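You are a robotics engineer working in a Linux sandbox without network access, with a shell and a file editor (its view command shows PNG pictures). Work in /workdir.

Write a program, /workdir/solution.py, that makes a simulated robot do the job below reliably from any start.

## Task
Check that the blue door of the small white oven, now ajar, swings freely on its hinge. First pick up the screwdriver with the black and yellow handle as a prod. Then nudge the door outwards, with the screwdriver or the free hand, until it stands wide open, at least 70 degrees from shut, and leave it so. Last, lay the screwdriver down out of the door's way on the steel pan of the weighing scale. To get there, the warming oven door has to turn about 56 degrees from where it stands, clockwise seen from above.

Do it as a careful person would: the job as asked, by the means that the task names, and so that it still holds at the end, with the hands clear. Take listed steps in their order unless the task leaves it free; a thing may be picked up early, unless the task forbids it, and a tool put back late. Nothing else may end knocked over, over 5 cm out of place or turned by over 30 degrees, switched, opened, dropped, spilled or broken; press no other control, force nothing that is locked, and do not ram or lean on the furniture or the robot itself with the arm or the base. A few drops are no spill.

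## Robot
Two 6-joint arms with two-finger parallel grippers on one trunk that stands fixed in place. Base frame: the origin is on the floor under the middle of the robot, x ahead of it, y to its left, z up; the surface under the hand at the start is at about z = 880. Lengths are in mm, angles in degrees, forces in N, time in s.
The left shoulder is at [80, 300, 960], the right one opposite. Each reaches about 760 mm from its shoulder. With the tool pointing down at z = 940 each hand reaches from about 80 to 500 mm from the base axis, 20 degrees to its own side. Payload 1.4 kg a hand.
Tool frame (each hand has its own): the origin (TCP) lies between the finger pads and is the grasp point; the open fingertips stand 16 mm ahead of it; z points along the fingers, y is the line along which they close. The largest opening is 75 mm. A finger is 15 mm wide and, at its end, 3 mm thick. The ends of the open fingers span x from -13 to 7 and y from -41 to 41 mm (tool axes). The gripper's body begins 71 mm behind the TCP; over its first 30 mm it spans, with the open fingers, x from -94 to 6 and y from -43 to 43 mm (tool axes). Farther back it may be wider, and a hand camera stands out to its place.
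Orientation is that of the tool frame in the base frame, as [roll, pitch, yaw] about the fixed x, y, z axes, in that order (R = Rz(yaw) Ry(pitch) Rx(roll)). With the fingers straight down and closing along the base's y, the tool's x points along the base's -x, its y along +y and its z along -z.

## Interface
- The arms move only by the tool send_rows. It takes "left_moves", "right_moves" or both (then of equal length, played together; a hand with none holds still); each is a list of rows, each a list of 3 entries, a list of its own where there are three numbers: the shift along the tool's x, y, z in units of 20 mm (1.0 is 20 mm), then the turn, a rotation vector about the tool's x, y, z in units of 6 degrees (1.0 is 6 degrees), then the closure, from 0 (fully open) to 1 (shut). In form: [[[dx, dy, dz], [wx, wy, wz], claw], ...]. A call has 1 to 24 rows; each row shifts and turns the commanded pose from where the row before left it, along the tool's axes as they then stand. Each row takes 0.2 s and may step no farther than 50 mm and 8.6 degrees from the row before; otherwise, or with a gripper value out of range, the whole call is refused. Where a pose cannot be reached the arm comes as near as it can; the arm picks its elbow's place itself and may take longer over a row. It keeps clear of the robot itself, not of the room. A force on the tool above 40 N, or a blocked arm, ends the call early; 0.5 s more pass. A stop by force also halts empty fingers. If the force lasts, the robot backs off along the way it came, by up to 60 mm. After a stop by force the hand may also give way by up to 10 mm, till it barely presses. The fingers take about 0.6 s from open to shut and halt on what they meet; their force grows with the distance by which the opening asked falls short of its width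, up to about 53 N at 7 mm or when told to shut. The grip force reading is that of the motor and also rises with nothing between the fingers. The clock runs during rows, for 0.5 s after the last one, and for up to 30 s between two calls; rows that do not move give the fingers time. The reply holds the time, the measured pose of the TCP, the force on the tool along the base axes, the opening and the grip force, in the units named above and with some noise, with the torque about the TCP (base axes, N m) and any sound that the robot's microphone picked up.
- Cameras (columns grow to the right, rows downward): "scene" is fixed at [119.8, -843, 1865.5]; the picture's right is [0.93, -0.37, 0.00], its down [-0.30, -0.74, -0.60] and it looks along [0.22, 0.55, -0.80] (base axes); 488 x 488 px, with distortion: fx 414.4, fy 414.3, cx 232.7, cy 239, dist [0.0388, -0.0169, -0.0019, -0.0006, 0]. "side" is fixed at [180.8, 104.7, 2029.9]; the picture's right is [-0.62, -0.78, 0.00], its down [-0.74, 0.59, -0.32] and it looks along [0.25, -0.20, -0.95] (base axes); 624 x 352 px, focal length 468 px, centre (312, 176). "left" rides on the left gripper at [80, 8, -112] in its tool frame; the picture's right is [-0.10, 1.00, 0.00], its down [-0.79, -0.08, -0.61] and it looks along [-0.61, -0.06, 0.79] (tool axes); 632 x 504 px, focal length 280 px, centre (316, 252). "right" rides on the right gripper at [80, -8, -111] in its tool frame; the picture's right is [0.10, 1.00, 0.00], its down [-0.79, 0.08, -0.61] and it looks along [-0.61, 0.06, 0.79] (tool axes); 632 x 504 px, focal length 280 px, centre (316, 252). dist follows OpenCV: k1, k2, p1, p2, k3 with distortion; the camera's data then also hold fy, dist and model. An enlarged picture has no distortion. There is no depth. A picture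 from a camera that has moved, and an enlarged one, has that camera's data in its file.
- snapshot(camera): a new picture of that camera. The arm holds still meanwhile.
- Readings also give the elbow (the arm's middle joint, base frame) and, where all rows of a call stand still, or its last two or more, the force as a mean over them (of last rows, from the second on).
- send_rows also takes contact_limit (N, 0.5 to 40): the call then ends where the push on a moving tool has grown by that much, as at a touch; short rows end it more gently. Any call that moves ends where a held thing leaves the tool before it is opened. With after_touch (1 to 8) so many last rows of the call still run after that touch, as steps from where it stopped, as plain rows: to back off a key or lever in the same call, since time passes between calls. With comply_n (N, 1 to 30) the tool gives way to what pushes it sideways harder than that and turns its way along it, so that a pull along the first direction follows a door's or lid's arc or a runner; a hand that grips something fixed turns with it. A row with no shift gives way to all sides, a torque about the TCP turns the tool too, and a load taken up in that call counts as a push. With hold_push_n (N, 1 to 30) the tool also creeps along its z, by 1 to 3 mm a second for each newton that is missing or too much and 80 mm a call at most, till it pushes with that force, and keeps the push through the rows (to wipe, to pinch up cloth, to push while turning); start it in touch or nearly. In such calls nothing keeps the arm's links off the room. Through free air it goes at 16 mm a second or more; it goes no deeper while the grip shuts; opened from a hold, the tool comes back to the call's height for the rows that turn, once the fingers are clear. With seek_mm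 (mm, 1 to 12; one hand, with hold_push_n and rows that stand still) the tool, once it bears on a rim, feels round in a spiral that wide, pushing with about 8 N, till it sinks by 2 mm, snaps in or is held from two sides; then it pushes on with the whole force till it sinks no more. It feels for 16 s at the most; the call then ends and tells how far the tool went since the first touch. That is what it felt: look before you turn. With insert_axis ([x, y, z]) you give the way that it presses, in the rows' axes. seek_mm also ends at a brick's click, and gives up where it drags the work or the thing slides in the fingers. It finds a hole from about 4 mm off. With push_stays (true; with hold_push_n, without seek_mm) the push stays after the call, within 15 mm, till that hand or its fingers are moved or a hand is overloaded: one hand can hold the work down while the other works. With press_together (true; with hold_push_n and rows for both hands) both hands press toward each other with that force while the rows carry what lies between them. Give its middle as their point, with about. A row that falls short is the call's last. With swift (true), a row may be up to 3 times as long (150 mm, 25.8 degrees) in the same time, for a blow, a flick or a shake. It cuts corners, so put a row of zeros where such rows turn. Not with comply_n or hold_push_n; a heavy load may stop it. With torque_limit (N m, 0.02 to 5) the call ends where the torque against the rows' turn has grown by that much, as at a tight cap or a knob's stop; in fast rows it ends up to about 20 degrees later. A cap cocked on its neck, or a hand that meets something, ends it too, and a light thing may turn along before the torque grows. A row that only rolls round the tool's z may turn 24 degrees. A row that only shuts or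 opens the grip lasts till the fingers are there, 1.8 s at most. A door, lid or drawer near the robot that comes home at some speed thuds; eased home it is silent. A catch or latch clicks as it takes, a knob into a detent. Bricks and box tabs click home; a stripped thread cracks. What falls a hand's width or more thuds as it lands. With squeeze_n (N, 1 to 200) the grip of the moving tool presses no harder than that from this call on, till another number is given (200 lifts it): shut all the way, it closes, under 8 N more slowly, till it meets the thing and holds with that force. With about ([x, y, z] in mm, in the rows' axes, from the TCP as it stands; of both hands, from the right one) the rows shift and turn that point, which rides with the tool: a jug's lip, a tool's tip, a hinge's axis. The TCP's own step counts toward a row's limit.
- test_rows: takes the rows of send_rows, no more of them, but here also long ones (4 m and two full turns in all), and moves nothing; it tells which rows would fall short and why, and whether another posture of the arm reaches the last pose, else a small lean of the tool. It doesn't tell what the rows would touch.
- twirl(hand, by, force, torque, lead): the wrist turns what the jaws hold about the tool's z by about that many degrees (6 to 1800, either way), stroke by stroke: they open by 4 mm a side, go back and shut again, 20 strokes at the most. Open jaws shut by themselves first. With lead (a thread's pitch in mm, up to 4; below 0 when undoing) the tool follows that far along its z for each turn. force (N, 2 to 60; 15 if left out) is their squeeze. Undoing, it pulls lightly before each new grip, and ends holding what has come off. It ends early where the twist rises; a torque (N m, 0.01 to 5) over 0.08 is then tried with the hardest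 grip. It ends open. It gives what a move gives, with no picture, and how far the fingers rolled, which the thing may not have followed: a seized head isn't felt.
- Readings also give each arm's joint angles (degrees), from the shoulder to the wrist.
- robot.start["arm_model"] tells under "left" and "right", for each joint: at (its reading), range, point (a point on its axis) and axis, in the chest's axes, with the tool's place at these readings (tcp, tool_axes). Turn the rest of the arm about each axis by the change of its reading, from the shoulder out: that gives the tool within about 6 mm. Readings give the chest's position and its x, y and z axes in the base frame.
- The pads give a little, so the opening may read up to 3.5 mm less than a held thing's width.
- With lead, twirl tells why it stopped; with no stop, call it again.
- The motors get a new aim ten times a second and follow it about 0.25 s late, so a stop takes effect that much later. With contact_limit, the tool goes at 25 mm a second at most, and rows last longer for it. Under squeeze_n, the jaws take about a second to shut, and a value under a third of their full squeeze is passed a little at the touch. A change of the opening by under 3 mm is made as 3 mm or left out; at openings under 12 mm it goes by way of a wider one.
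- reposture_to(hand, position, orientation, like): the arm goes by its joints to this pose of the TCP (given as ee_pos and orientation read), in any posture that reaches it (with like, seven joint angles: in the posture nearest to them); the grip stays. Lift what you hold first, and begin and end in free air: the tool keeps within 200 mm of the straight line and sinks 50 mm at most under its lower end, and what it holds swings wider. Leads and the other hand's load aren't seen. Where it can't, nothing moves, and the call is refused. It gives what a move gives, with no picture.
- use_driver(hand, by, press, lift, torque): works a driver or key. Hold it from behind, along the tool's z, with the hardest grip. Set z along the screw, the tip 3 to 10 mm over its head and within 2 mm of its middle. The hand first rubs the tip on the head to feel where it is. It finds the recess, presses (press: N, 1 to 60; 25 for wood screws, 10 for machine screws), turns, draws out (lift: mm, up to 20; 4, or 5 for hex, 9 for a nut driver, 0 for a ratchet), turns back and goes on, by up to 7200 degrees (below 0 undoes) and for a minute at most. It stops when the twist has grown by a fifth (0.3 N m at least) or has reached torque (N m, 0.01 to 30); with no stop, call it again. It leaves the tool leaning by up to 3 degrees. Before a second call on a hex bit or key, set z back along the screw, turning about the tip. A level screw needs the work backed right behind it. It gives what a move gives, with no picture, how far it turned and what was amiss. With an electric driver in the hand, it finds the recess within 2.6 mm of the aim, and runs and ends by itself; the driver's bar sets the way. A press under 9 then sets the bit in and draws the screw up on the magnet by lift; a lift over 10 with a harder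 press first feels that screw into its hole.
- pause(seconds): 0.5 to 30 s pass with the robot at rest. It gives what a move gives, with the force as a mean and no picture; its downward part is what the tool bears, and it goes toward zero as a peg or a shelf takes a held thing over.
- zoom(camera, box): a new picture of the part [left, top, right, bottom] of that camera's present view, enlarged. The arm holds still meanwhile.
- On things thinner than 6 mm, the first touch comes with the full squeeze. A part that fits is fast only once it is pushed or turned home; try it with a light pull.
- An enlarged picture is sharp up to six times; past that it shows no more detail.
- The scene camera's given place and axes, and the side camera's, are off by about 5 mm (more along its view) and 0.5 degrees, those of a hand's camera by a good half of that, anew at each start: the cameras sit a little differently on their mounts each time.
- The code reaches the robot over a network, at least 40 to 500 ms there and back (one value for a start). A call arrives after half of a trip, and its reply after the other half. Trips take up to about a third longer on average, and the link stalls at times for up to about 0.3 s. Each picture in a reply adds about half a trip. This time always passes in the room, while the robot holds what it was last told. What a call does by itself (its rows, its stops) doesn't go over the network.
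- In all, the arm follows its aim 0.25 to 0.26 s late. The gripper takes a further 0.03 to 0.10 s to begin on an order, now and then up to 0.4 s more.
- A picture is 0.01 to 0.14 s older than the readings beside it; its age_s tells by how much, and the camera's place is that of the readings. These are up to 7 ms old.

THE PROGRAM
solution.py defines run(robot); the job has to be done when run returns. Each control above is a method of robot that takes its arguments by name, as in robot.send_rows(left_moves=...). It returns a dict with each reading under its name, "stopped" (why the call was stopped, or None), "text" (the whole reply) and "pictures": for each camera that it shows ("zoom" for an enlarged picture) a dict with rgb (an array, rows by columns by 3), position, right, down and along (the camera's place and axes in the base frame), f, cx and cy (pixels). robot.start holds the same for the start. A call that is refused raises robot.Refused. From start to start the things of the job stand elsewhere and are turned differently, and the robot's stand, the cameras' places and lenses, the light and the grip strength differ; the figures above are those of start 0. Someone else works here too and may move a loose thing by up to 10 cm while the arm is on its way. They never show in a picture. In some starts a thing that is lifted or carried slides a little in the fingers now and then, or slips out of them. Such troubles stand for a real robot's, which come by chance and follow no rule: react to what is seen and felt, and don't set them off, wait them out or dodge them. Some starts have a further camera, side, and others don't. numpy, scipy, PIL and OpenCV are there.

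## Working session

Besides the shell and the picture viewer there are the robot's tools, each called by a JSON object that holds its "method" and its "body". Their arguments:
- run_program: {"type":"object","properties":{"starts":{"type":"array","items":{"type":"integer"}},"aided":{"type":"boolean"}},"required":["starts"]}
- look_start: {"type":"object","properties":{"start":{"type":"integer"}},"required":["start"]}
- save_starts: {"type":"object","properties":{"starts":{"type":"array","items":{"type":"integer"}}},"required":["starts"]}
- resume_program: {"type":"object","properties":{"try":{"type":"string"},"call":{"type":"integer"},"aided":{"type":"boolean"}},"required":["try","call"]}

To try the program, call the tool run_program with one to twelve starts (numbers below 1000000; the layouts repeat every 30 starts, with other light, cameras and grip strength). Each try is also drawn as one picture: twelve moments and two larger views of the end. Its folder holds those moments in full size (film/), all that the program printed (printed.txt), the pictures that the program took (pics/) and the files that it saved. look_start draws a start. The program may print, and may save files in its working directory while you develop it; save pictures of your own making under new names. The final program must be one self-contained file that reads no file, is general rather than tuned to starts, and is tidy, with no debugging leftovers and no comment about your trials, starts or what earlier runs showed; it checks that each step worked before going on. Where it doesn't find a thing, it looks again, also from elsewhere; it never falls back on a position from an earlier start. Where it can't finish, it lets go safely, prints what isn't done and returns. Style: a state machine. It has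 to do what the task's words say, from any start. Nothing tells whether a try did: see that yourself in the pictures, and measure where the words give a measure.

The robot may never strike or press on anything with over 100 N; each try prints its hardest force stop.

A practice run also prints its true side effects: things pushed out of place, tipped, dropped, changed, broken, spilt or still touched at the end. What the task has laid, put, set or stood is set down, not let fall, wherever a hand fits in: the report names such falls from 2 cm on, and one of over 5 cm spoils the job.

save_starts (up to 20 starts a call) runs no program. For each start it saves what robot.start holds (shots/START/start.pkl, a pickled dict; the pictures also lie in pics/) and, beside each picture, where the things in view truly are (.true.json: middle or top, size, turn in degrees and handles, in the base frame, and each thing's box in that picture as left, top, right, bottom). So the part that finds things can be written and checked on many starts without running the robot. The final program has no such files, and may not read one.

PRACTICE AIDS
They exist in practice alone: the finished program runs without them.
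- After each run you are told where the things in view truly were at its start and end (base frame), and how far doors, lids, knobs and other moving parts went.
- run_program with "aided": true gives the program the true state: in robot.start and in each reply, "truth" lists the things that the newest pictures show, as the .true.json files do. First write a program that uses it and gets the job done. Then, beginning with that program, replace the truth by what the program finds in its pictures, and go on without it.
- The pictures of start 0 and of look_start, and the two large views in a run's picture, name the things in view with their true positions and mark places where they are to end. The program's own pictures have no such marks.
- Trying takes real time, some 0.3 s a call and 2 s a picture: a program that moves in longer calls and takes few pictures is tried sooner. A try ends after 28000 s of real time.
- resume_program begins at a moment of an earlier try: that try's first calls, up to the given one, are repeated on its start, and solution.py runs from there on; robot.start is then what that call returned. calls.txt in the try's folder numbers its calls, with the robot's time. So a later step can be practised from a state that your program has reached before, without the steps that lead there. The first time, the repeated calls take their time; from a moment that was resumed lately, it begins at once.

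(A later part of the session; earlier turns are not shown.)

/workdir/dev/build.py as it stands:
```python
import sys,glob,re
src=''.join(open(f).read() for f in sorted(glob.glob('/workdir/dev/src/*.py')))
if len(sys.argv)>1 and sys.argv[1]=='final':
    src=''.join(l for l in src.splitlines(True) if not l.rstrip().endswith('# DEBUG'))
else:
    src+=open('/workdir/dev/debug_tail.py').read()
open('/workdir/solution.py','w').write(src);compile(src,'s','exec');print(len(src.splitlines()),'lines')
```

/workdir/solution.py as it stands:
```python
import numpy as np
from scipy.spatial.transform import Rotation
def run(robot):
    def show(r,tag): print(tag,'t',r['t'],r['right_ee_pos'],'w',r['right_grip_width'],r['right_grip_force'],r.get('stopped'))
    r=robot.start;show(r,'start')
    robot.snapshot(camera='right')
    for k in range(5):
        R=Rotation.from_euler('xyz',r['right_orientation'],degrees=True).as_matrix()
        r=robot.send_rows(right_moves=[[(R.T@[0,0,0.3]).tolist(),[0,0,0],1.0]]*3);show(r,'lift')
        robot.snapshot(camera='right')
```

```bash
cd /workdir && cat dev/src/f_planning.py
```

```text
# ------------------------------------------------------------------------------------- planning

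SAFE_GAP, LEAST_GAP = 35.0, 6.0
JOINT_WEIGHTS = np.array([1.0, 1.0, 0.7, 0.6, 0.6, 0.4])
HOVER, LIFT, RELEASE = 65.0, 48.0, 24.0
HANDLE_PLACES, OTHER_PLACES = (-24, -14, -5, 4, 14, 40), (-34, 70, 90, 110, 130)
EASY_JOB, HARDEST_PROD = 12.0, 30.0

Grip = namedtuple("Grip", "opening load")
Pick = namedtuple("Pick", "cost arm opening grip hover")
Spots = namedtuple("Spots", "poses costs")
EMPTY = Grip(FULL_OPENING, None)


class Room:
    """What one arm and its load have to keep clear of. What has not been seen yet counts as taken."""

    def __init__(self, oven, angle, scale, rods):
        self.oven, self.angle, self.scale = oven, angle, scale
        self.shapes = {"plate": PLATE, "mast": Rod(MAST[0, :3], MAST[-1, :3], MAST[0, 3])}
        self.shapes.update((f"rod {i}", rod) for i, rod in enumerate(rods))
        clutter = (BENCH_Z - 200, BENCH_Z + 130)
        if oven is None:
            self.shapes["unseen"] = Box(BASE, (-2000, 2000), (-2000, 2000), (0, clutter[1] - 30))
            return
        self.shapes.update(oven_boxes(oven, angle), **oven_fittings(oven, angle), **bench_boxes(oven))
        if scale is None:
            self.shapes["unseen"] = Box(oven, (520, 2000), (-320, 430), (clutter[0], PAN_Z))
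        else:
            self.shapes.update(scale_boxes(scale), keys=scale_keys(scale), behind=Box(scale, (-120, 900), (150, 600), clutter),
                               beside=Box(scale, (200, 900), (-270, 600), clutter))

    def gaps(self, arm, q, grip, touching=(), angle=None):
        """The free space round each sphere of the arm and its load.

        The fingers' ends and the load may come up to the shapes named in touching. The door may be
        given another angle for each posture.
        """
        links = arm.links(q)
        parts = arm.parts(links, grip.opening)
        if grip.load is not None:
            parts["load"] = (links[-1] @ grip.load).outward(DRIVER_SPHERES[:, :3]), DRIVER_SPHERES[:, 3]
        centres, radii = join(parts)
        names = np.repeat(list(parts), [len(part[1]) for part in parts.values()])
        shapes = dict(self.shapes)
        if angle is not None:
            shapes.update(oven_boxes(self.oven, angle), **oven_fittings(self.oven, angle))
        gaps = np.full(centres.shape[:-1], np.inf)
        for name, shape in shapes.items():
            exempt = np.isin(names, ("fingers", "load")) * (name in touching)
            gaps = np.minimum(gaps, shape.distance(centres) + 1e3 * exempt)
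        for rod, first in zip(arm.rods(links), ("wrist", "camera", "load")):
            if first in parts:
                beyond = np.argmax(names == first)
                gaps[..., beyond:] = np.minimum(gaps[..., beyond:], rod.distance(centres[..., beyond:, :]))
        return gaps - radii

    def faults(self, arm, q, grip, touching=(), angle=None):
        """What is wrong with each posture, as a list of numbers that are zero where all is well."""
        gaps = self.gaps(arm, q, grip, touching, angle)
        crowded = excess(SAFE_GAP - gaps) / SAFE_GAP + excess(12.0 - gaps) / 4.0
        strained = excess(12.0 - arm.leeway(q)) / 16.0 + excess(5.0 - arm.leeway(q))
        return np.concatenate([crowded, strained], -1)

    def drop_faults(self, arm, q, grip):
        """A load is carried low and over the free part of the bench."""
        x, y, z = np.moveaxis(self.oven.inward((arm.tool(q) @ grip.load).origin), -1, 0)
        return np.stack([excess(BENCH_FRONT + 60.0 - y) / 50.0, excess(y + 40.0) / 150.0, excess(z - PAN_Z - 20.0) / 120.0], -1)


def path_cost(path, faults, stiffness):
    return squares(faults(path)).sum(-1) + stiffness * squares(np.diff(path, axis=-2) * JOINT_WEIGHTS).sum(-1)


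def resample(path, places):
    """The postures at these places along a path, where its own postures are at 0, 1, 2 and so on."""
    return np.column_stack([np.interp(places, np.arange(len(path)), joint) for joint in path.T])


def subdivide(path, times):
    return resample(path, np.linspace(0, len(path) - 1, times * (len(path) - 1) + 1))


def evenly_spaced(path):
    length = np.r_[0.0, np.cumsum(norm(np.diff(path, axis=0) * JOINT_WEIGHTS) + 1e-9)]
    return resample(path, np.interp(np.linspace(0.0, length[-1], len(path)), length, range(len(path))))


def refine(path, faults, stiffness, taut):
    """Bends a path in joint space until it is short and has few faults.

    A taut path keeps its ends and its even spacing, so that it cannot step over an obstacle.
    """
    count = len(path)
    steps = np.kron(np.diff(np.eye(count), axis=0), np.diag(JOINT_WEIGHTS))
    spring = stiffness * steps.T @ steps
    free = slice(6, -6) if taut else slice(None)
    cost, damping = path_cost(path, faults, stiffness), 0.003
    for _ in range(30):
        values = faults(path + np.vstack([np.zeros(6), 0.05 * np.eye(6)])[:, None])
        slopes = np.moveaxis(values[1:] - values[0], 0, 1) / 0.05
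        gradient = (spring @ path.ravel() + apply(slopes, values[0]).ravel())[free]
        if taut:
            slopes = np.dstack([slopes, 3.0 * unit(np.gradient(path, axis=0) * JOINT_WEIGHTS ** 2)])
        curvature = (spring + block_diag(*(slopes @ np.swapaxes(slopes, 1, 2))))[free, free]
        dampings = damping * np.array([0.2, 1.0, 5.0, 25.0, 125.0])
        trials = np.tile(path.ravel(), (len(dampings), 1))
        trials[:, free] -= [np.linalg.solve(curvature + d * np.eye(len(gradient)), gradient) for d in dampings]
        trials = np.array([evenly_spaced(trial) if taut else trial for trial in trials.reshape(-1, count, 6)])
        costs = path_cost(trials, faults, stiffness)
        best = np.argmin(costs)
        gain, damping = cost - costs[best], dampings[best]
        if gain > 0:
            path, cost = trials[best], costs[best]
        if gain < 0.002 * cost and (best < len(dampings) - 1 or damping > 10.0):
            break
    return path, cost


def plan_escape(room, arm, start, grip):
    """Short moves that free a crowded arm without bringing any part of it closer to anything."""
    moves = RANDOM.normal(size=(400, 6)) * 8.0 * (RANDOM.random((400, 6)) < 0.4)
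    path = [start]
    while len(path) < 5 and room.gaps(arm, path[-1], grip).min() < LEAST_GAP:
        q = path[-1] + moves[:, None] * np.array([0.0, 0.15, 0.4, 0.7, 1.0])[:, None]
        gaps = room.gaps(arm, q, grip)
        harmless = (gaps > np.minimum(gaps[:, :1], 12.0) - 0.5).all((1, 2))
        costs = squares(room.faults(arm, q[:, -1], grip)) + squares(moves / 30.0)
        path.append(q[np.argmin(np.where(harmless, costs, np.inf)), -1])


def plan_transit(room, arm, start, goal, grip):
    """Paths in joint space through free air, best first."""
    def faults(q):
        found = room.faults(arm, q, grip)
        return found if grip.load is None else np.concatenate([found, room.drop_faults(arm, q, grip)], -1)

    escape = plan_escape(room, arm, start, grip)
    start = escape[-1]
    count = int(np.clip(norm((goal - start) * JOINT_WEIGHTS) / 4.0, 10, 36))
    phase = np.linspace(0.0, np.pi, count)[:, None]
    detours = RANDOM.normal(size=(2, 150, 1, 6)) * np.linspace(0.0, 25.0, 150)[:, None, None] / JOINT_WEIGHTS
    seeds = np.linspace(start, goal, count) + np.sin(phase) * detours[0] + 0.4 * np.sin(2 * phase) * detours[1]
    seeds = np.array([evenly_spaced(seed) for seed in seeds])
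    stiffness = count / 1500.0
    order = np.argsort(path_cost(seeds, faults, stiffness))
    ends = np.array([start, goal])
    least_gap = np.minimum(LEAST_GAP, room.gaps(arm, ends, grip).min(0) - 3.0)
    least_leeway = np.minimum(2.0, arm.leeway(ends).min(0) - 0.5)
    for batch in np.split(order[:18], 3):
        for path, _ in sorted((refine(seeds[i], faults, stiffness, True) for i in batch), key=lambda result: result[1]):
            dense = subdivide(path, 5)
            if (room.gaps(arm, dense, grip) > least_gap).all() and (arm.leeway(dense) > least_leeway).all():
                yield np.vstack([escape, path[1:]])


def tip_at_door(room, arm, q, grip):
    """Where the blade is: the door angle at which it touches, its distance from the hinge, its height and its way."""
    driver = room.oven.inverse() @ arm.tool(q) @ grip.load
    tip = driver.origin + TIP * driver.axes[..., 0]
    radius = norm(tip[..., :2])
    angle = np.degrees(np.arcsin(DOOR_HALF_THICKNESS / np.maximum(radius, 50.0))) - bearing(tip)
    return angle, radius, tip[..., 2], apply(turn(2, angle), driver.axes[..., 0])


def plan_prod(room, arm, grip):
    """A path on which the blade comes up to the door's inner face and pushes it open, with its cost."""
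    angles = np.linspace(room.angle - 9.0, DOOR_AIM, 9)

    def faults(q, wanted=angles):
        angle, radius, height, way = tip_at_door(room, arm, q, grip)
        astray = [(angle - wanted) / 1.5, excess(np.abs(radius - 245.0) - 45.0) / 4.0, (radius - 270.0) / 150.0,
                  excess(BENCH_Z + 65.0 - height) / 4.0, excess(height - BENCH_Z - 250.0) / 4.0,
                  excess(0.8 + way[..., 1]) * 2.0 + excess(0.45 + way[..., 1]) * 10.0]
        crowded = room.faults(arm, q, grip, ("door", "handle"), np.maximum(angle, room.angle))
        return np.concatenate([np.stack(astray, -1), crowded, room.drop_faults(arm, q, grip)], -1)

    heading, dip, roll = grid(range(150, 241, 22), (-25, 0, 25), range(0, 360, 15)).T
    axes = (room.oven.axes @ turn(2, heading) @ turn(1, dip) @ turn(0, roll))[:, None]
    tips = door_frame(room.oven, angles).outward([[270.0, DOOR_HALF_THICKNESS, BENCH_Z + 110.0]])[:, 0]
    seeds = arm.solve(Frame(tips - TIP * axes[..., 0], axes) @ grip.load.inverse())
    seeds = seeds[np.argsort(squares(excess(-arm.leeway(seeds))).sum(-1), kind="stable")[:150]]
    seeds = np.clip(seeds, arm.low + 5.0, arm.high - 5.0)
    order = np.argsort(path_cost(seeds[:, ::4], lambda q: faults(q, angles[::4]), 0.0005))
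    path, cost = min((refine(seeds[i], faults, 0.002, False) for i in order[:2]), key=lambda result: result[1])
    dense = subdivide(path, 3)
    angle, radius, _, _ = tip_at_door(room, arm, dense, grip)
    clear = room.gaps(arm, dense, grip, ("door", "handle"), np.maximum(angle, room.angle)).min() > LEAST_GAP
    opens = angle[0] < room.angle - 4.0 and angle[-1] > DOOR_REQUIRED + 7.0 and radius.max() < DOOR_WIDTH - 25.0
    return (path, cost) if clear and opens and cost < HARDEST_PROD and arm.leeway(dense).min() > 2.0 else (None, np.inf)


def approach_costs(room, arm, low, high, grip):
    """Costs of the straight ways between the tool poses low and high; infinite where there is none."""
    q = np.stack([arm.solve(Frame(low.origin + share * (high.origin - low.origin), low.axes)) for share in (0, 0.4, 1)], 1)
    costs = np.full(len(q), np.inf)
    touching = ("bench",) if (low.origin[:, 2] < PAN_Z - 10.0).any() else ("bench", "scale", "pan")
    able = np.flatnonzero(arm.leeway(q).min((1, 2)) > 4.0)
    clear = able[room.gaps(arm, q[able], grip, touching).min((1, 2), initial=np.inf) > 2.0]
    costs[clear] = squares(room.faults(arm, q[clear], grip, touching)).mean(-1)
    return costs


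def grasp_poses(side, pitch, roll, twist, place, opening):
    """Tool poses in the frame of the lying screwdriver, with the fingertips just above what it lies on.

    The hand leans by pitch towards the butt and by roll to the side; side says which way round it
    is, and twist how far it is turned from square. Also returns how far the fingers reach down
    past the screwdriver's axis.
    """
    leaning = turn(2, twist) @ turn(0, roll)
    axes = leaning @ turn(1, 180.0 - pitch) @ turn(2, side)
    tips = Frame(np.zeros(3), axes).outward(grid((-13, 7), (-opening / 2 - 3, opening / 2 + 3), (16,)))
    raised = (2.0 - REST_HEIGHT - tips[..., 2].min(-1)) / np.cos(np.radians(roll))
    bite = -dot(tips, leaning[..., None, :, 2]).min(-1) - raised
    return Frame(np.stack([place, 0 * place, 0 * place], -1) + raised[..., None] * leaning[..., 2], axes), bite


def retreat(tool):
    """The way back from a grasp: half along the fingers and half upwards."""
    return unit(UP - tool.axes[..., 2])


def backed_off(tool, distance):
    return tool.moved(distance * retreat(tool))


def sight_costs(arm, grasps, opening):
    """What it costs that the hand's camera would see the handle end-on, behind the fingers or not at all."""
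    seen = (backed_off(grasps, HOVER / 2) @ arm.lens).inward(grid((0, 45), [0], [0]))
    down = seen[..., 1] / np.maximum(seen[..., 2], 1.0)
    lost = excess(-0.7 - down) + excess(down + 0.15) * (opening < 45.0)
    steepness = np.degrees(np.arccos(np.abs(unit((grasps @ arm.lens).origin)[..., 0])))
    return 4.0 * lost.sum(-1) + (excess(28.0 - steepness) / 10.0) ** 2 + excess(9.0 - steepness) * 10.0


def list_picks(room, arm, driver, tried, places, twists):
    """Ways to take the screwdriver at one of these places along it: the best for each side and pitch.

    Grasps like those that have been tried in vain cost more.
    """
    picks = {}
    for place, spare in grid(places, (30.0, 16.0)):
        width = driver_width(place)
        choices = grid((0, 180), range(-50, 51, 10), (0, -7, 7, -14, 14, -21, 21, -30, 30), twists, [place])
        grasps, bite = grasp_poses(*choices.T, width + spare)
        choices, grasps, bite = (part[bite > 4.0] for part in (choices, grasps, bite))
        tools = driver @ grasps
        hovers = backed_off(tools, HOVER)
        costs = approach_costs(room, arm, tools, hovers, Grip(width + spare, None)) + sight_costs(arm, grasps, width + spare)
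        costs += ((13.5 - bite) / 4.5) ** 2 + (choices[:, 1] / 50.0) ** 2 + (choices[:, 3] / 8.0) ** 2
        costs += min(((place + 5.0) / 18.0) ** 2, 6.0) + (30.0 - spare) / 14.0
        for change in (load @ grasps for load in tried):
            costs += 2.0 / (1.0 + squares(change.origin / 20.0) + squares(spin_of(change.axes) / 15.0))
        for i in np.flatnonzero(np.isfinite(costs)):
            kind = tuple(choices[i, :2])
            if kind not in picks or costs[i] < picks[kind].cost:
                picks[kind] = Pick(costs[i], arm, width + spare, Grip(width, grasps[i].inverse()), hovers[i])
    return sorted(picks.values(), key=lambda pick: pick.cost)


def plan_laying(room, arm, grip, spots, now=None):
    """The best way to lay the screwdriver at one of these spots, rolled as need be: the tool's pose and the cost."""
    tools = spots.poses[:, None] @ Frame(np.zeros(3), turn(0, np.arange(-45.0, 46.0, 15.0))) @ grip.load.inverse()
    q = arm.solve(tools)
    costs = spots.costs[:, None] + (tools.axes[..., 2, 1] / 0.35) ** 2
    if now is not None:
        costs += squares((q - now) * JOINT_WEIGHTS / 100.0)
    able = arm.leeway(q).min(-1) > 4.0
    tools, costs = tools[able], costs[able]
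    best, least = None, np.inf
    for batch in np.array_split(np.argsort(costs), len(costs) // 100 + 1):
        if not len(batch) or costs[batch[0]] > least - 0.3:
            break
        low = tools[batch]
        total = (costs[batch] + approach_costs(room, arm, low, low.moved(LIFT * UP), grip)
                 + approach_costs(room, arm, low, backed_off(low, LIFT), Grip(grip.opening + RELEASE, None)))
        if total.min() < least:
            best, least = low[np.argmin(total)], total.min()
    return best, least


def on_pan(scale):
    """Spots where the screwdriver lies well inside the pan; those near its middle cost the least."""
    x, y, yaw = grid(range(-90, 91, 30), range(-90, 91, 30), range(0, 360, 15)).T
    lying = Frame.level(x, y, yaw, PAN_Z + REST_HEIGHT)
    inside = (np.abs(lying.outward([[BUTT, 0, 0], [TIP, 0, 0]])[..., :2]).max(-1) < (112.0, 125.0)).all(-1)
    middle = lying.outward([[30.0, 0, 0]])[:, 0, :2]
    return Spots(scale @ lying[inside], squares(middle[inside] / 45.0))


def finishing_cost(room, arm, grip, with_prod):
    """What the rest of the job costs with this grip."""
    cost = plan_laying(room, arm, grip, on_pan(room.scale))[1]
    return cost + plan_prod(room, arm, grip)[1] if with_prod and np.isfinite(cost) else cost


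def in_the_open(room, arm, with_prod):
    """Spots on the free bench, each with what it costs this arm to take the screwdriver there and finish the job."""
    x, y, yaw = grid(range(360, 601, 40), range(-190, -99, 30), range(0, 360, 15)).T
    lying = Frame.level(x, y, yaw, BENCH_Z + REST_HEIGHT)
    inside = lying.outward([[BUTT, 0, 0], [TIP, 0, 0]])[..., 1].min(-1) > BENCH_FRONT + 30.0
    lying = room.oven @ lying[inside]
    costs = 25.0 + norm(lying.origin - arm.foot) / 50.0
    width = driver_width(0.0)
    grasps, _ = grasp_poses(*grid((0, 180), (-20, 0, 15, 30), [0], [0], [-5]).T, width + 30.0)
    for grasp in grasps:
        tools = lying @ grasp
        taking = approach_costs(room, arm, tools, backed_off(tools, HOVER), Grip(width + 30.0, None))
        costs = np.minimum(costs, 2.0 * taking + finishing_cost(room, arm, Grip(width, grasp.inverse()), with_prod))
    return Spots(lying, costs + excess(-160.0 - y[inside]) / 30.0)


def choose_pick(room, arm, driver, tried, with_prod):
    """The grasp on the handle that is best for all that is left to do, and what all that costs."""
    best, least = None, np.inf
    for pick in list_picks(room, arm, driver, tried, HANDLE_PLACES, [0]):
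        if pick.cost + 1.0 > least:
            break
        cost = pick.cost + finishing_cost(room, arm, pick.grip, with_prod)
        if cost < least:
            best, least = pick, cost
    return best, least


def choose_relay(rooms, driver, tried, spots):
    """The best grasp, by either hand and anywhere on the screwdriver, to lay it at one of the spots, and the cost."""
    picks = [pick for arm, room in rooms.items()
             for pick in list_picks(room, arm, driver, tried, HANDLE_PLACES + OTHER_PLACES, (0, -12, 12, -24, 24))]
    best, least = None, np.inf
    for pick in sorted(picks, key=lambda pick: pick.cost):
        if pick.cost + spots.costs.min() > least:
            break
        cost = pick.cost + plan_laying(rooms[pick.arm], pick.arm, pick.grip, spots)[1]
        if cost < least:
            best, least = pick, cost
    return best, least


def raised_postures(bearings):
    """Postures with the hand high and close in, its camera looking out and down."""
    return np.array([[angle, 0.0, 85.0, 80.0, 90.0, 0.0] for angle in bearings])


def standby_posture(room, arm, now, eye):
    """A raised posture that keeps the arm off the bench, off the door's sweep and out of the camera's way."""
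    postures = raised_postures(np.arange(-90.0, 91.0, 10.0))
    costs = squares(room.faults(arm, postures, EMPTY)) + squares((postures - now)[:, :1] / 120.0)
    if room.oven is None:
        return postures[np.argmin(costs + squares((postures[:, :1] - 60.0 * arm.side) / 20.0))]
    centres, radii = join(arm.parts(arm.links(postures), FULL_OPENING))
    costs += squares(excess(radii + 60.0 - work_space(room.oven).distance(centres)) / 200.0)
    for point in room.oven.outward(grid(range(50, 951, 100), (-220, -120, -20), [PAN_Z])):
        costs += 0.3 * (Rod(eye, point, 10.0).distance(centres) < radii).any(-1)
    return postures[np.argmin(costs)]


def work_space(oven):
    """Where the door swings and the working hand goes."""
    return Box(oven, (-100, 950), (-380, 430), (0, 2000))
```

```bash
cd /workdir && cat dev/src/g_rig.py dev/src/h_job.py
```

```text
# --------------------------------------------------------------------------- driving the robot

ROWS_PER_CALL = 22
BRISK, STEADY, GENTLE = 38.0, 26.0, 10.0  # mm a row
TOUCH_N, DOOR_PUSH_N = 2.0, 20.0


class Setback(Exception):
    """A step has not gone as planned."""


class Rig:
    """The robot's controls and its latest readings."""

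    def __init__(self, robot):
        self.robot, self.reading = robot, robot.start
        self.arms = [Arm(name, robot.start) for name in ("right", "left")]
        self.fixed_cameras = [name for name in ("scene", "side") if name in robot.start["pictures"]]
        self.corrections = {}
        self.closure = {arm: 0.0 for arm in self.arms}

    def other(self, arm):
        return self.arms[1 - self.arms.index(arm)]

    def joints(self, arm):
        return arm.joints_in(self.reading)

    def tool(self, arm):
        return arm.tool_in(self.reading)

    def opening(self, arm):
        return float(self.reading[arm.name + "_grip_width"])

    def view(self, camera, box=None):
        """A new picture, or an enlarged part of one, with the places marked where the robot is in the way."""
        if box is None:
            picture = self.robot.snapshot(camera=camera)["pictures"][camera]
        else:
            picture = self.robot.zoom(camera=camera, box=[int(side) for side in box])["pictures"]["zoom"]
        view = View(picture, self.corrections.get(camera, BASE))
        view.cover(MAST[:, :3], MAST[:, 3])
        for arm in self.arms:
            parts = arm.parts(arm.links(arm.solve(self.tool(arm))), self.opening(arm))
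            if camera == arm.name:
                centres, radii = join({name: parts[name] for name in ("hand", "fingers")})
                view.cover(centres, radii + 1.5)
            else:
                centres, radii = join({**parts, "column": (arm.foot + np.outer((-80, -40, 0, 50), UP), np.full(4, 46.0))})
                view.cover(centres, radii + 6.0)
        return view

    def rows(self, arm, tools):
        steps = tools[:-1].inverse() @ tools[1:]
        return [[(shift / 20.0).tolist(), (rotation / 6.0).tolist(), self.closure[arm]]
                for shift, rotation in zip(steps.origin, spin_of(steps.axes))]

    def send(self, arm, rows, **options):
        """Plays the rows; returns why they were stopped, or None."""
        self.reading = self.robot.send_rows(**{arm.name + "_moves": rows}, **options)
        return self.reading["stopped"]

    def can_follow(self, arm, path):
        tools = arm.tool(resample(path, np.linspace(0, len(path) - 1, 25)))
        return "would fall short" not in self.robot.test_rows(**{arm.name + "_moves": self.rows(arm, tools)})["text"]

    def follow(self, arm, path, pace, **options):
        """Moves through the postures of a path, easing in and out; returns why it was stopped, or None.

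        Each call's rows are reckoned from the measured pose, which takes out the joints' sag.
        """
        while True:
            path = subdivide(np.vstack([self.joints(arm), path]), 8)
            tools = arm.tool(path)
            steps = tools[:-1].inverse() @ tools[1:]
            effort = np.r_[0.0, np.cumsum(np.maximum(norm(steps.origin), 5.0 * norm(spin_of(steps.axes))) / pace + 1e-9)]
            calls = np.ceil(1.2 * effort[-1] / ROWS_PER_CALL)
            time = np.linspace(0.0, 1.0, int(np.ceil(1.2 * effort[-1] / calls)) + 1)
            places = np.interp(effort[-1] / calls * (time - 0.03 * np.sin(2 * np.pi * time)), effort, range(len(path)))
            tools = arm.tool(resample(path, places))
            tools.origin[0], tools.axes[0] = self.tool(arm).origin, self.tool(arm).axes
            stopped = self.send(arm, self.rows(arm, tools), **options)
            if stopped:
                return stopped
            miss = tools[-1].inverse() @ self.tool(arm)
            print("  miss", self.tool(arm).origin - tools.origin[-1], spin_of(miss.axes), "F", self.reading[arm.name + "_ft_force"], "w", self.opening(arm), "t", self.reading["t"])  # DEBUG
            if norm(miss.origin) > 45.0 or norm(spin_of(miss.axes)) > 10.0:
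                return "the hand did not arrive"
            if calls == 1:
                return None
            path = path[int(places[-1]) + 1:][::-8][::-1]

    def straight(self, arm, goal, pace):
        """Moves the tool to a pose on a straight line, in two goes if friction holds it back; returns any trouble."""
        share = np.linspace(0.0, 1.0, 6)[1:, None]
        for _ in range(2):
            now = self.tool(arm)
            turns = spin(share * spin_of(goal.axes @ now.axes.T))
            path = arm.solve(Frame(now.origin + share * (goal.origin - now.origin), turns @ now.axes))
            trouble = self.follow(arm, np.clip(path, arm.low, arm.high), pace)
            if trouble or norm(self.tool(arm).origin - goal.origin) < 4.0:
                break
        return trouble

    def stay(self, arm, count, **options):
        return self.send(arm, [[[0.0, 0.0, 0.0], [0.0, 0.0, 0.0], self.closure[arm]]] * count, **options)

    def touch(self, arm, way):
        """Lets the tool creep along this way, for some 60 mm at most, until it bears lightly on something."""
        return self.stay(arm, 18, hold_push_n=TOUCH_N, insert_axis=(way @ self.tool(arm).axes).tolist())

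    def set_opening(self, arm, opening):
        self.closure[arm] = float(np.clip(1.0 - opening / FULL_OPENING, 0.0, 1.0))
        self.stay(arm, 2)


# --------------------------------------------------------------------------------------- the job

DOOR_ENOUGH = DOOR_REQUIRED + 7.0
MOST_STATES, MOST_SETBACKS, MOST_PUSHES = 150, 12, 6


def check(trouble):
    if trouble:
        raise Setback(trouble)


class Job:
    """The state machine: each state is a method that does one step, checks it and returns the next state."""

    def __init__(self, robot):
        self.rig = Rig(robot)
        self.troubles = (Setback, robot.Refused)
        self.eye = np.asarray(robot.start["pictures"]["scene"]["position"], float)
        self.oven = self.scale = self.driver = None
        self.angle = DOOR_AJAR
        self.arm = self.rig.arms[0]
        self.pick = self.grip = self.stroke = None
        self.relaying = self.laid = False
        self.tried = []
        self.searches = self.setbacks = self.relays = self.pushes = 0

    def run(self):
        state = self.survey
        for _ in range(MOST_STATES):
            print("State:", state.__name__)
            try:
                state = state()
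            except self.troubles as trouble:
                print("Setback:", trouble)
                self.setbacks += 1
                state = self.recover if self.setbacks <= MOST_SETBACKS else self.give_up
            if state is None:
                return
        self.give_up()

    # ---- what is known

    def room(self, arm, round_driver=False):
        other = self.rig.other(arm)
        rods = other.rods(other.links(self.rig.joints(other)))
        if round_driver and self.driver and not self.grip:
            rods.append(Rod(*self.driver.outward([[-35, 0, 0], [TIP - 15, 0, 0]]), 15.0))
        return Room(self.oven, self.angle, self.scale, rods)

    def blocks(self):
        return list(oven_boxes(self.oven, self.angle).values())

    def supports(self):
        """What the screwdriver may lie on, highest first."""
        bench = Box(self.oven, (-20, 950), (BENCH_FRONT, 200), (0, BENCH_Z))
        return [*reversed(scale_boxes(self.scale).values()), bench] if self.scale else [bench]

    def finisher(self):
        """The arm that is nearer to the scale does the job."""
        place = self.scale.origin if self.scale else self.oven.outward([[600, 0, 0]])[0] if self.oven else self.eye
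        return min(self.rig.arms, key=lambda arm: norm(arm.foot[:2] - place[:2]))

    def free_spots(self):
        """Where the screwdriver may be laid on the bench, to be taken up again by the finishing arm."""
        return in_the_open(Room(self.oven, self.angle, self.scale, []), self.finisher(), self.door_needs_push())

    def holding(self):
        return self.grip is not None and self.rig.opening(self.arm) > 0.5 * self.grip.opening

    def door_is_open(self):
        return self.pushes > 0 and self.angle >= (DOOR_ENOUGH if self.pushes < 3 else DOOR_REQUIRED + 2.0)

    def door_needs_push(self):
        return not self.door_is_open() and self.pushes < MOST_PUSHES

    def lies_on_pan(self):
        if not (self.laid and self.driver and self.scale):
            return False
        ends = self.scale.inward(self.driver.outward([[BUTT, 0, 0], [TIP, 0, 0]]))
        return np.abs(ends[:, :2]).max() < 142.0 and self.driver.origin[2] > PAN_Z + 5.0

    # ---- looking

    def look_at_room(self, cameras):
        """Brings the oven, the door's angle and the scale up to date; returns the pictures."""
        views = [self.rig.view(camera) for camera in cameras]
        fixed = cameras == self.rig.fixed_cameras
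        if self.oven is None:
            found = find_oven(views)
            if found is None:
                return views
            self.oven, self.angle, corrections = found
            for camera, view, correction in zip(cameras, views, corrections if fixed else ()):
                self.rig.corrections[camera] = correction
                view.frame = correction @ view.frame
        elif fixed:
            angle = find_door_angle(views, self.oven)
            print("  door", angle, self.angle)  # DEBUG
            self.angle = self.angle if angle is None else angle
        if fixed or self.scale is None:
            scale = find_scale(views, self.oven, self.angle)
            print("  scale", scale and (scale.origin, bearing(scale.axes[:, 0])))  # DEBUG
            self.scale = scale or self.scale
        return views

    def look_for_driver(self, views):
        """The screwdriver as the fixed cameras show it, in enlarged pictures if need be."""
        def best(pictures):
            found = [find_driver(view, self.supports(), self.blocks(), (2.0, 1.5)) for view in pictures]
            print("  found", [f and (f[0].origin, round(f[1], 1)) for f in found])  # DEBUG
            return max(filter(None, found), key=lambda item: item[1], default=(None,))[0]

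        def enlarged():
            for camera, view in zip(self.rig.fixed_cameras, views):
                for x in (300, 700):
                    corners = view.pixels(self.oven.outward(grid((x - 300, x + 300), (-290, 170), [BENCH_Z])))
                    low, high = np.clip([corners.min(0), corners.max(0)], 0, view.size)
                    if (high - low).min() > 30:
                        yield self.rig.view(camera, [*low, *high])

        return best(views) or best(enlarged())

    def look_from_hand(self):
        found = find_driver(self.rig.view(self.arm.name), self.supports(), self.blocks(), (10.0, 4.0), self.driver)
        print("  hand found", found and (found[0].origin, round(found[1], 1)))  # DEBUG
        return found and found[0]

    def check_load(self):
        """Makes sure that the screwdriver is still in the hand; returns how far its blade has shifted."""
        check(not self.holding() and "the screwdriver has left the hand")
        before = self.grip.load
        load = find_load(self.rig.view(self.arm.name), self.rig.tool(self.arm), before) or before
        self.grip = Grip(self.rig.opening(self.arm), load)
        return norm(load.outward([[TIP, 0, 0]]) - before.outward([[TIP, 0, 0]]))[0]

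    # ---- moving

    def travel(self, arm, goal):
        """Takes an arm through free air to a posture."""
        grip = self.grip if self.grip and arm is self.arm else Grip(self.rig.opening(arm), None)
        for path in plan_transit(self.room(arm, round_driver=True), arm, self.rig.joints(arm), goal, grip):
            if self.rig.can_follow(arm, path):
                return check(self.rig.follow(arm, path[1:], STEADY if grip.load else BRISK))
        raise Setback(f"there is no free way for the {arm.name} arm")

    def stand_by(self, arm):
        now = self.rig.joints(arm)
        posture = standby_posture(self.room(arm), arm, now, self.eye)
        if np.abs(posture - now).max() > 8.0:
            self.travel(arm, posture)

    def carry_over(self, spots):
        """Carries the screwdriver to just above the best of these spots, and returns the pose it is to lie in."""
        tool, _ = plan_laying(self.room(self.arm), self.arm, self.grip, spots, self.rig.joints(self.arm))
        if tool is None:
            return None
        self.travel(self.arm, self.arm.solve(tool.moved(LIFT * UP)))
        return tool @ self.grip.load

    def set_down(self, lying):
        """Lowers the screwdriver till it touches, and lets go."""
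        arm, rig = self.arm, self.rig
        self.check_load()
        tool = lying @ self.grip.load.inverse()
        check(rig.straight(arm, tool.moved(25.0 * UP), GENTLE))
        check(rig.touch(arm, -UP))
        print("  touch", rig.tool(arm).origin - tool.origin, rig.reading[arm.name + "_ft_force"])  # DEBUG
        check(not self.holding() and "the screwdriver has left the hand")
        check(rig.tool(arm).origin[2] < tool.origin[2] - 32.0 and "there is nothing under the screwdriver")
        self.driver = lying
        self.let_go(rig.opening(arm) + RELEASE)

    def let_go(self, opening):
        self.grip = None
        self.rig.set_opening(self.arm, opening)
        check(self.rig.straight(self.arm, backed_off(self.rig.tool(self.arm), LIFT), STEADY))

    # ---- the states

    def survey(self):
        """Finds everything in the fixed cameras' pictures."""
        views = self.look_at_room(self.rig.fixed_cameras)
        self.driver = self.oven and self.look_for_driver(views)
        return self.assess if self.driver and self.scale else self.search

    def search(self):
        """Takes the arms out of the cameras' way; after that, looks over the bench with a hand's camera."""
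        self.searches += 1
        self.arm = self.finisher()
        if self.searches <= 2:
            self.stand_by(self.arm if self.searches == 1 else self.rig.other(self.arm))
            return self.survey
        if self.searches > 7:
            return self.give_up
        if self.oven:
            towards = bearing(self.oven.outward([[170.0 * (self.searches - 2), -120.0, 0.0]])[0] - self.arm.foot)
        else:
            towards = 30.0 * (self.searches - 5)
        self.travel(self.arm, raised_postures([towards])[0])
        self.look_at_room([self.arm.name])
        self.driver = self.oven and (self.look_from_hand() or self.driver)
        return self.assess if self.driver and self.scale else self.survey

    def assess(self):
        self.searches = 0
        if self.lies_on_pan() and not self.door_needs_push():
            return self.report
        other = self.rig.other(self.finisher())
        centres, radii = join(other.parts(other.links(self.rig.joints(other)), FULL_OPENING))
        if (work_space(self.oven).distance(centres) < radii + 30.0).any():
            self.stand_by(other)
        return self.choose

    def choose(self):
        """Chooses the grasp that serves the rest of the job best, or else any grasp to shift the screwdriver with."""
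        heights = np.array([support.high[2] for support in self.supports()]) + REST_HEIGHT
        height = heights[np.argmin(np.abs(heights - self.driver.origin[2]))]
        self.driver = driver_frame(*self.driver.origin[:2], height, bearing(self.driver.axes[:, 0]))
        arm = self.finisher()
        self.pick, cost = choose_pick(self.room(arm), arm, self.driver, self.tried, self.door_needs_push())
        self.relaying = False
        if cost > EASY_JOB:
            rooms = {each: self.room(each) for each in self.rig.arms}
            pick, relay_cost = choose_relay(rooms, self.driver, self.tried, self.free_spots())
            print("  costs", cost, relay_cost)  # DEBUG
            if relay_cost + 4.0 * (self.relays + 1) < cost:
                self.pick, self.relaying = pick, True
        check(self.pick is None and "the screwdriver cannot be reached")
        print("  pick", round(self.pick.cost, 1), self.pick.arm.name, self.pick.opening, self.pick.grip.load.inverse().origin, self.pick.grip.load.axes[0], self.pick.grip.load.axes[2], self.relaying)  # DEBUG
        return self.reach

    def reach(self):
        self.arm = self.pick.arm
        if self.arm is not self.finisher():
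            self.stand_by(self.finisher())
        self.rig.set_opening(self.arm, self.pick.opening)
        self.travel(self.arm, self.arm.solve(self.pick.hover))
        return self.aim

    def aim(self):
        """Brings the fingers over the screwdriver by the hand's own camera; chooses anew if it has been moved."""
        handle = [[BUTT, 0, 0], [COLLAR_END, 0, 0]]
        for look, tolerance in enumerate((35.0, 15.0, 15.0)):
            seen = self.look_from_hand()
            print("  seen", seen and (seen.origin - self.driver.origin, spin_of(seen.axes @ self.driver.axes.T)))  # DEBUG
            if not seen and look == 0:
                self.tried.append(self.pick.grip.load)
                raise Setback("the screwdriver is not under the hand")
            before, self.driver = self.driver, seen or self.driver
            if norm(self.driver.outward(handle) - before.outward(handle)).max() > tolerance:
                check(look > 0 and self.rig.straight(self.arm, self.pick.hover, STEADY))
                return self.choose
            tool = self.driver @ self.pick.grip.load.inverse()
            if self.arm.leeway(self.arm.solve(tool)).min() < 1.0:
                tool = Frame(tool.origin, self.pick.hover.axes)
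            if look > 0 and norm(np.cross(tool.origin - self.rig.tool(self.arm).origin, retreat(tool))) < 4.0:
                break
            check(self.rig.straight(self.arm, backed_off(tool, HOVER / 2), GENTLE))
        return self.grasp

    def grasp(self):
        """Lets the fingertips down beside the screwdriver until they touch, shuts them and lifts."""
        arm, rig = self.arm, self.rig
        width, load = self.pick.grip
        tool = self.driver @ load.inverse()
        self.laid = False
        trouble = rig.touch(arm, -retreat(tool))
        print("  touch", rig.tool(arm).origin - tool.origin, rig.reading[arm.name + "_ft_force"])  # DEBUG
        if not trouble and norm(rig.tool(arm).origin - tool.origin) < 18.0:
            rig.set_opening(arm, 0.0)
        print("  grip", rig.opening(arm), rig.reading[arm.name + "_grip_force"], rig.tool(arm).origin - tool.origin)  # DEBUG
        if not 0.7 * width - 2.0 < rig.opening(arm) < width + 9.0:
            self.tried.append(load)
            self.let_go(self.pick.opening)
            raise Setback("the fingers have missed the screwdriver")
        self.grip = Grip(rig.opening(arm), load)
        check(rig.straight(arm, backed_off(rig.tool(arm), LIFT), GENTLE))
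        return self.check_grip

    def check_grip(self):
        self.check_load()
        return self.relay if self.relaying else self.line_up if self.door_needs_push() else self.lay

    def relay(self):
        """Lays the screwdriver on the free bench, where it can be taken better."""
        lying = self.carry_over(self.free_spots())
        check(not lying and "there is no place to lay the screwdriver")
        self.set_down(lying)
        self.relays += 1
        return self.withdraw

    def line_up(self):
        """Brings the blade before the door's inner face."""
        self.stroke, cost = plan_prod(self.room(self.arm), self.arm, self.grip)
        if self.stroke is None:
            return self.relay
        print("  prod", round(cost, 1), self.stroke[0], self.stroke[-1], np.array(tip_at_door(self.room(self.arm), self.arm, self.stroke[[0, -1]], self.grip)[:3]).T.ravel())  # DEBUG
        self.travel(self.arm, self.stroke[0])
        return self.push if self.check_load() < 30.0 else self.line_up

    def push(self):
        """Pushes the door round, never harder than a free door needs, and draws the blade back."""
        arm, rig = self.arm, self.rig
        room = self.room(arm)
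        rig.follow(arm, self.stroke[1:], GENTLE, contact_limit=DOOR_PUSH_N)
        self.pushes += 1
        reached = float(tip_at_door(room, arm, rig.joints(arm), self.grip)[0])
        self.angle = max(self.angle, reached)
        behind = self.stroke[tip_at_door(room, arm, self.stroke, self.grip)[0] < reached - 4.0]
        check(len(behind) and rig.follow(arm, behind[::-1][:2], STEADY))
        return self.check_door

    def check_door(self):
        self.look_at_room(self.rig.fixed_cameras)
        return self.check_grip

    def lay(self):
        """Lays the screwdriver on the pan, after a last look at where the scale stands."""
        scale = self.scale
        lying = self.carry_over(on_pan(scale))
        if not lying:
            return self.relay
        self.look_at_room(self.rig.fixed_cameras)
        if norm(self.scale.inward(lying.origin) - scale.inward(lying.origin)) > 20.0:
            return self.lay
        self.set_down(lying)
        self.laid = True
        return self.withdraw

    def withdraw(self):
        self.stand_by(self.arm)
        return self.survey

    def recover(self):
        """After a setback: goes on with the screwdriver if it is still held, else begins again with a look."""
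        if self.holding():
            return self.check_door
        if self.grip:
            self.grip = self.driver = None
            self.rig.set_opening(self.arm, self.pick.opening)
        return self.withdraw

    def give_up(self):
        """Puts down what is held and takes the arm away, as far as that can be done."""
        try:
            if self.holding():
                self.relay()
            self.stand_by(self.arm)
        except self.troubles as trouble:
            print("Setback:", trouble)
        self.report()

    def report(self):
        door = f"the door stands {self.angle:.0f} degrees from shut" if self.oven else "the oven was not found"
        print("Done:" if self.door_is_open() else "Not done:", door)
        print("Done: the screwdriver lies on the pan" if self.lies_on_pan() else "Not done: the screwdriver is not seen on the pan")


def run(robot):
    Job(robot).run()
```

```bash
cd /workdir && python3 dev/build.py && cat dev/show.py
```

```text
1658 lines
import sys,re
for n in sys.argv[1:]:
    print('==',n);out=''
    for l in open(f'/workdir/runs/{n}/debug.txt').read().splitlines():
        l=re.sub(r'array\(|np.float64|\)','',l);l=re.sub(r' +',' ',l).replace('[ ','[').replace(' ,',',').strip()
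        if l.startswith(('scale','hand found','door')): continue
        if l.startswith('miss'):
            v=[float(x) for x in re.findall(r'-?\d+\.?\d*',l)[:3]]
            if sum(x*x for x in v)<15**2: continue
        if l.startswith('call'):
            if 'stopped None' in l or 'as much as was asked' in l: continue
            l=l[:90]
        if l.startswith('State'): out+=' >'+l[7:]
        else: out+=('\n' if l.startswith(('pick','Setback')) else ' ; ')+l[:150]
    print(out)
```

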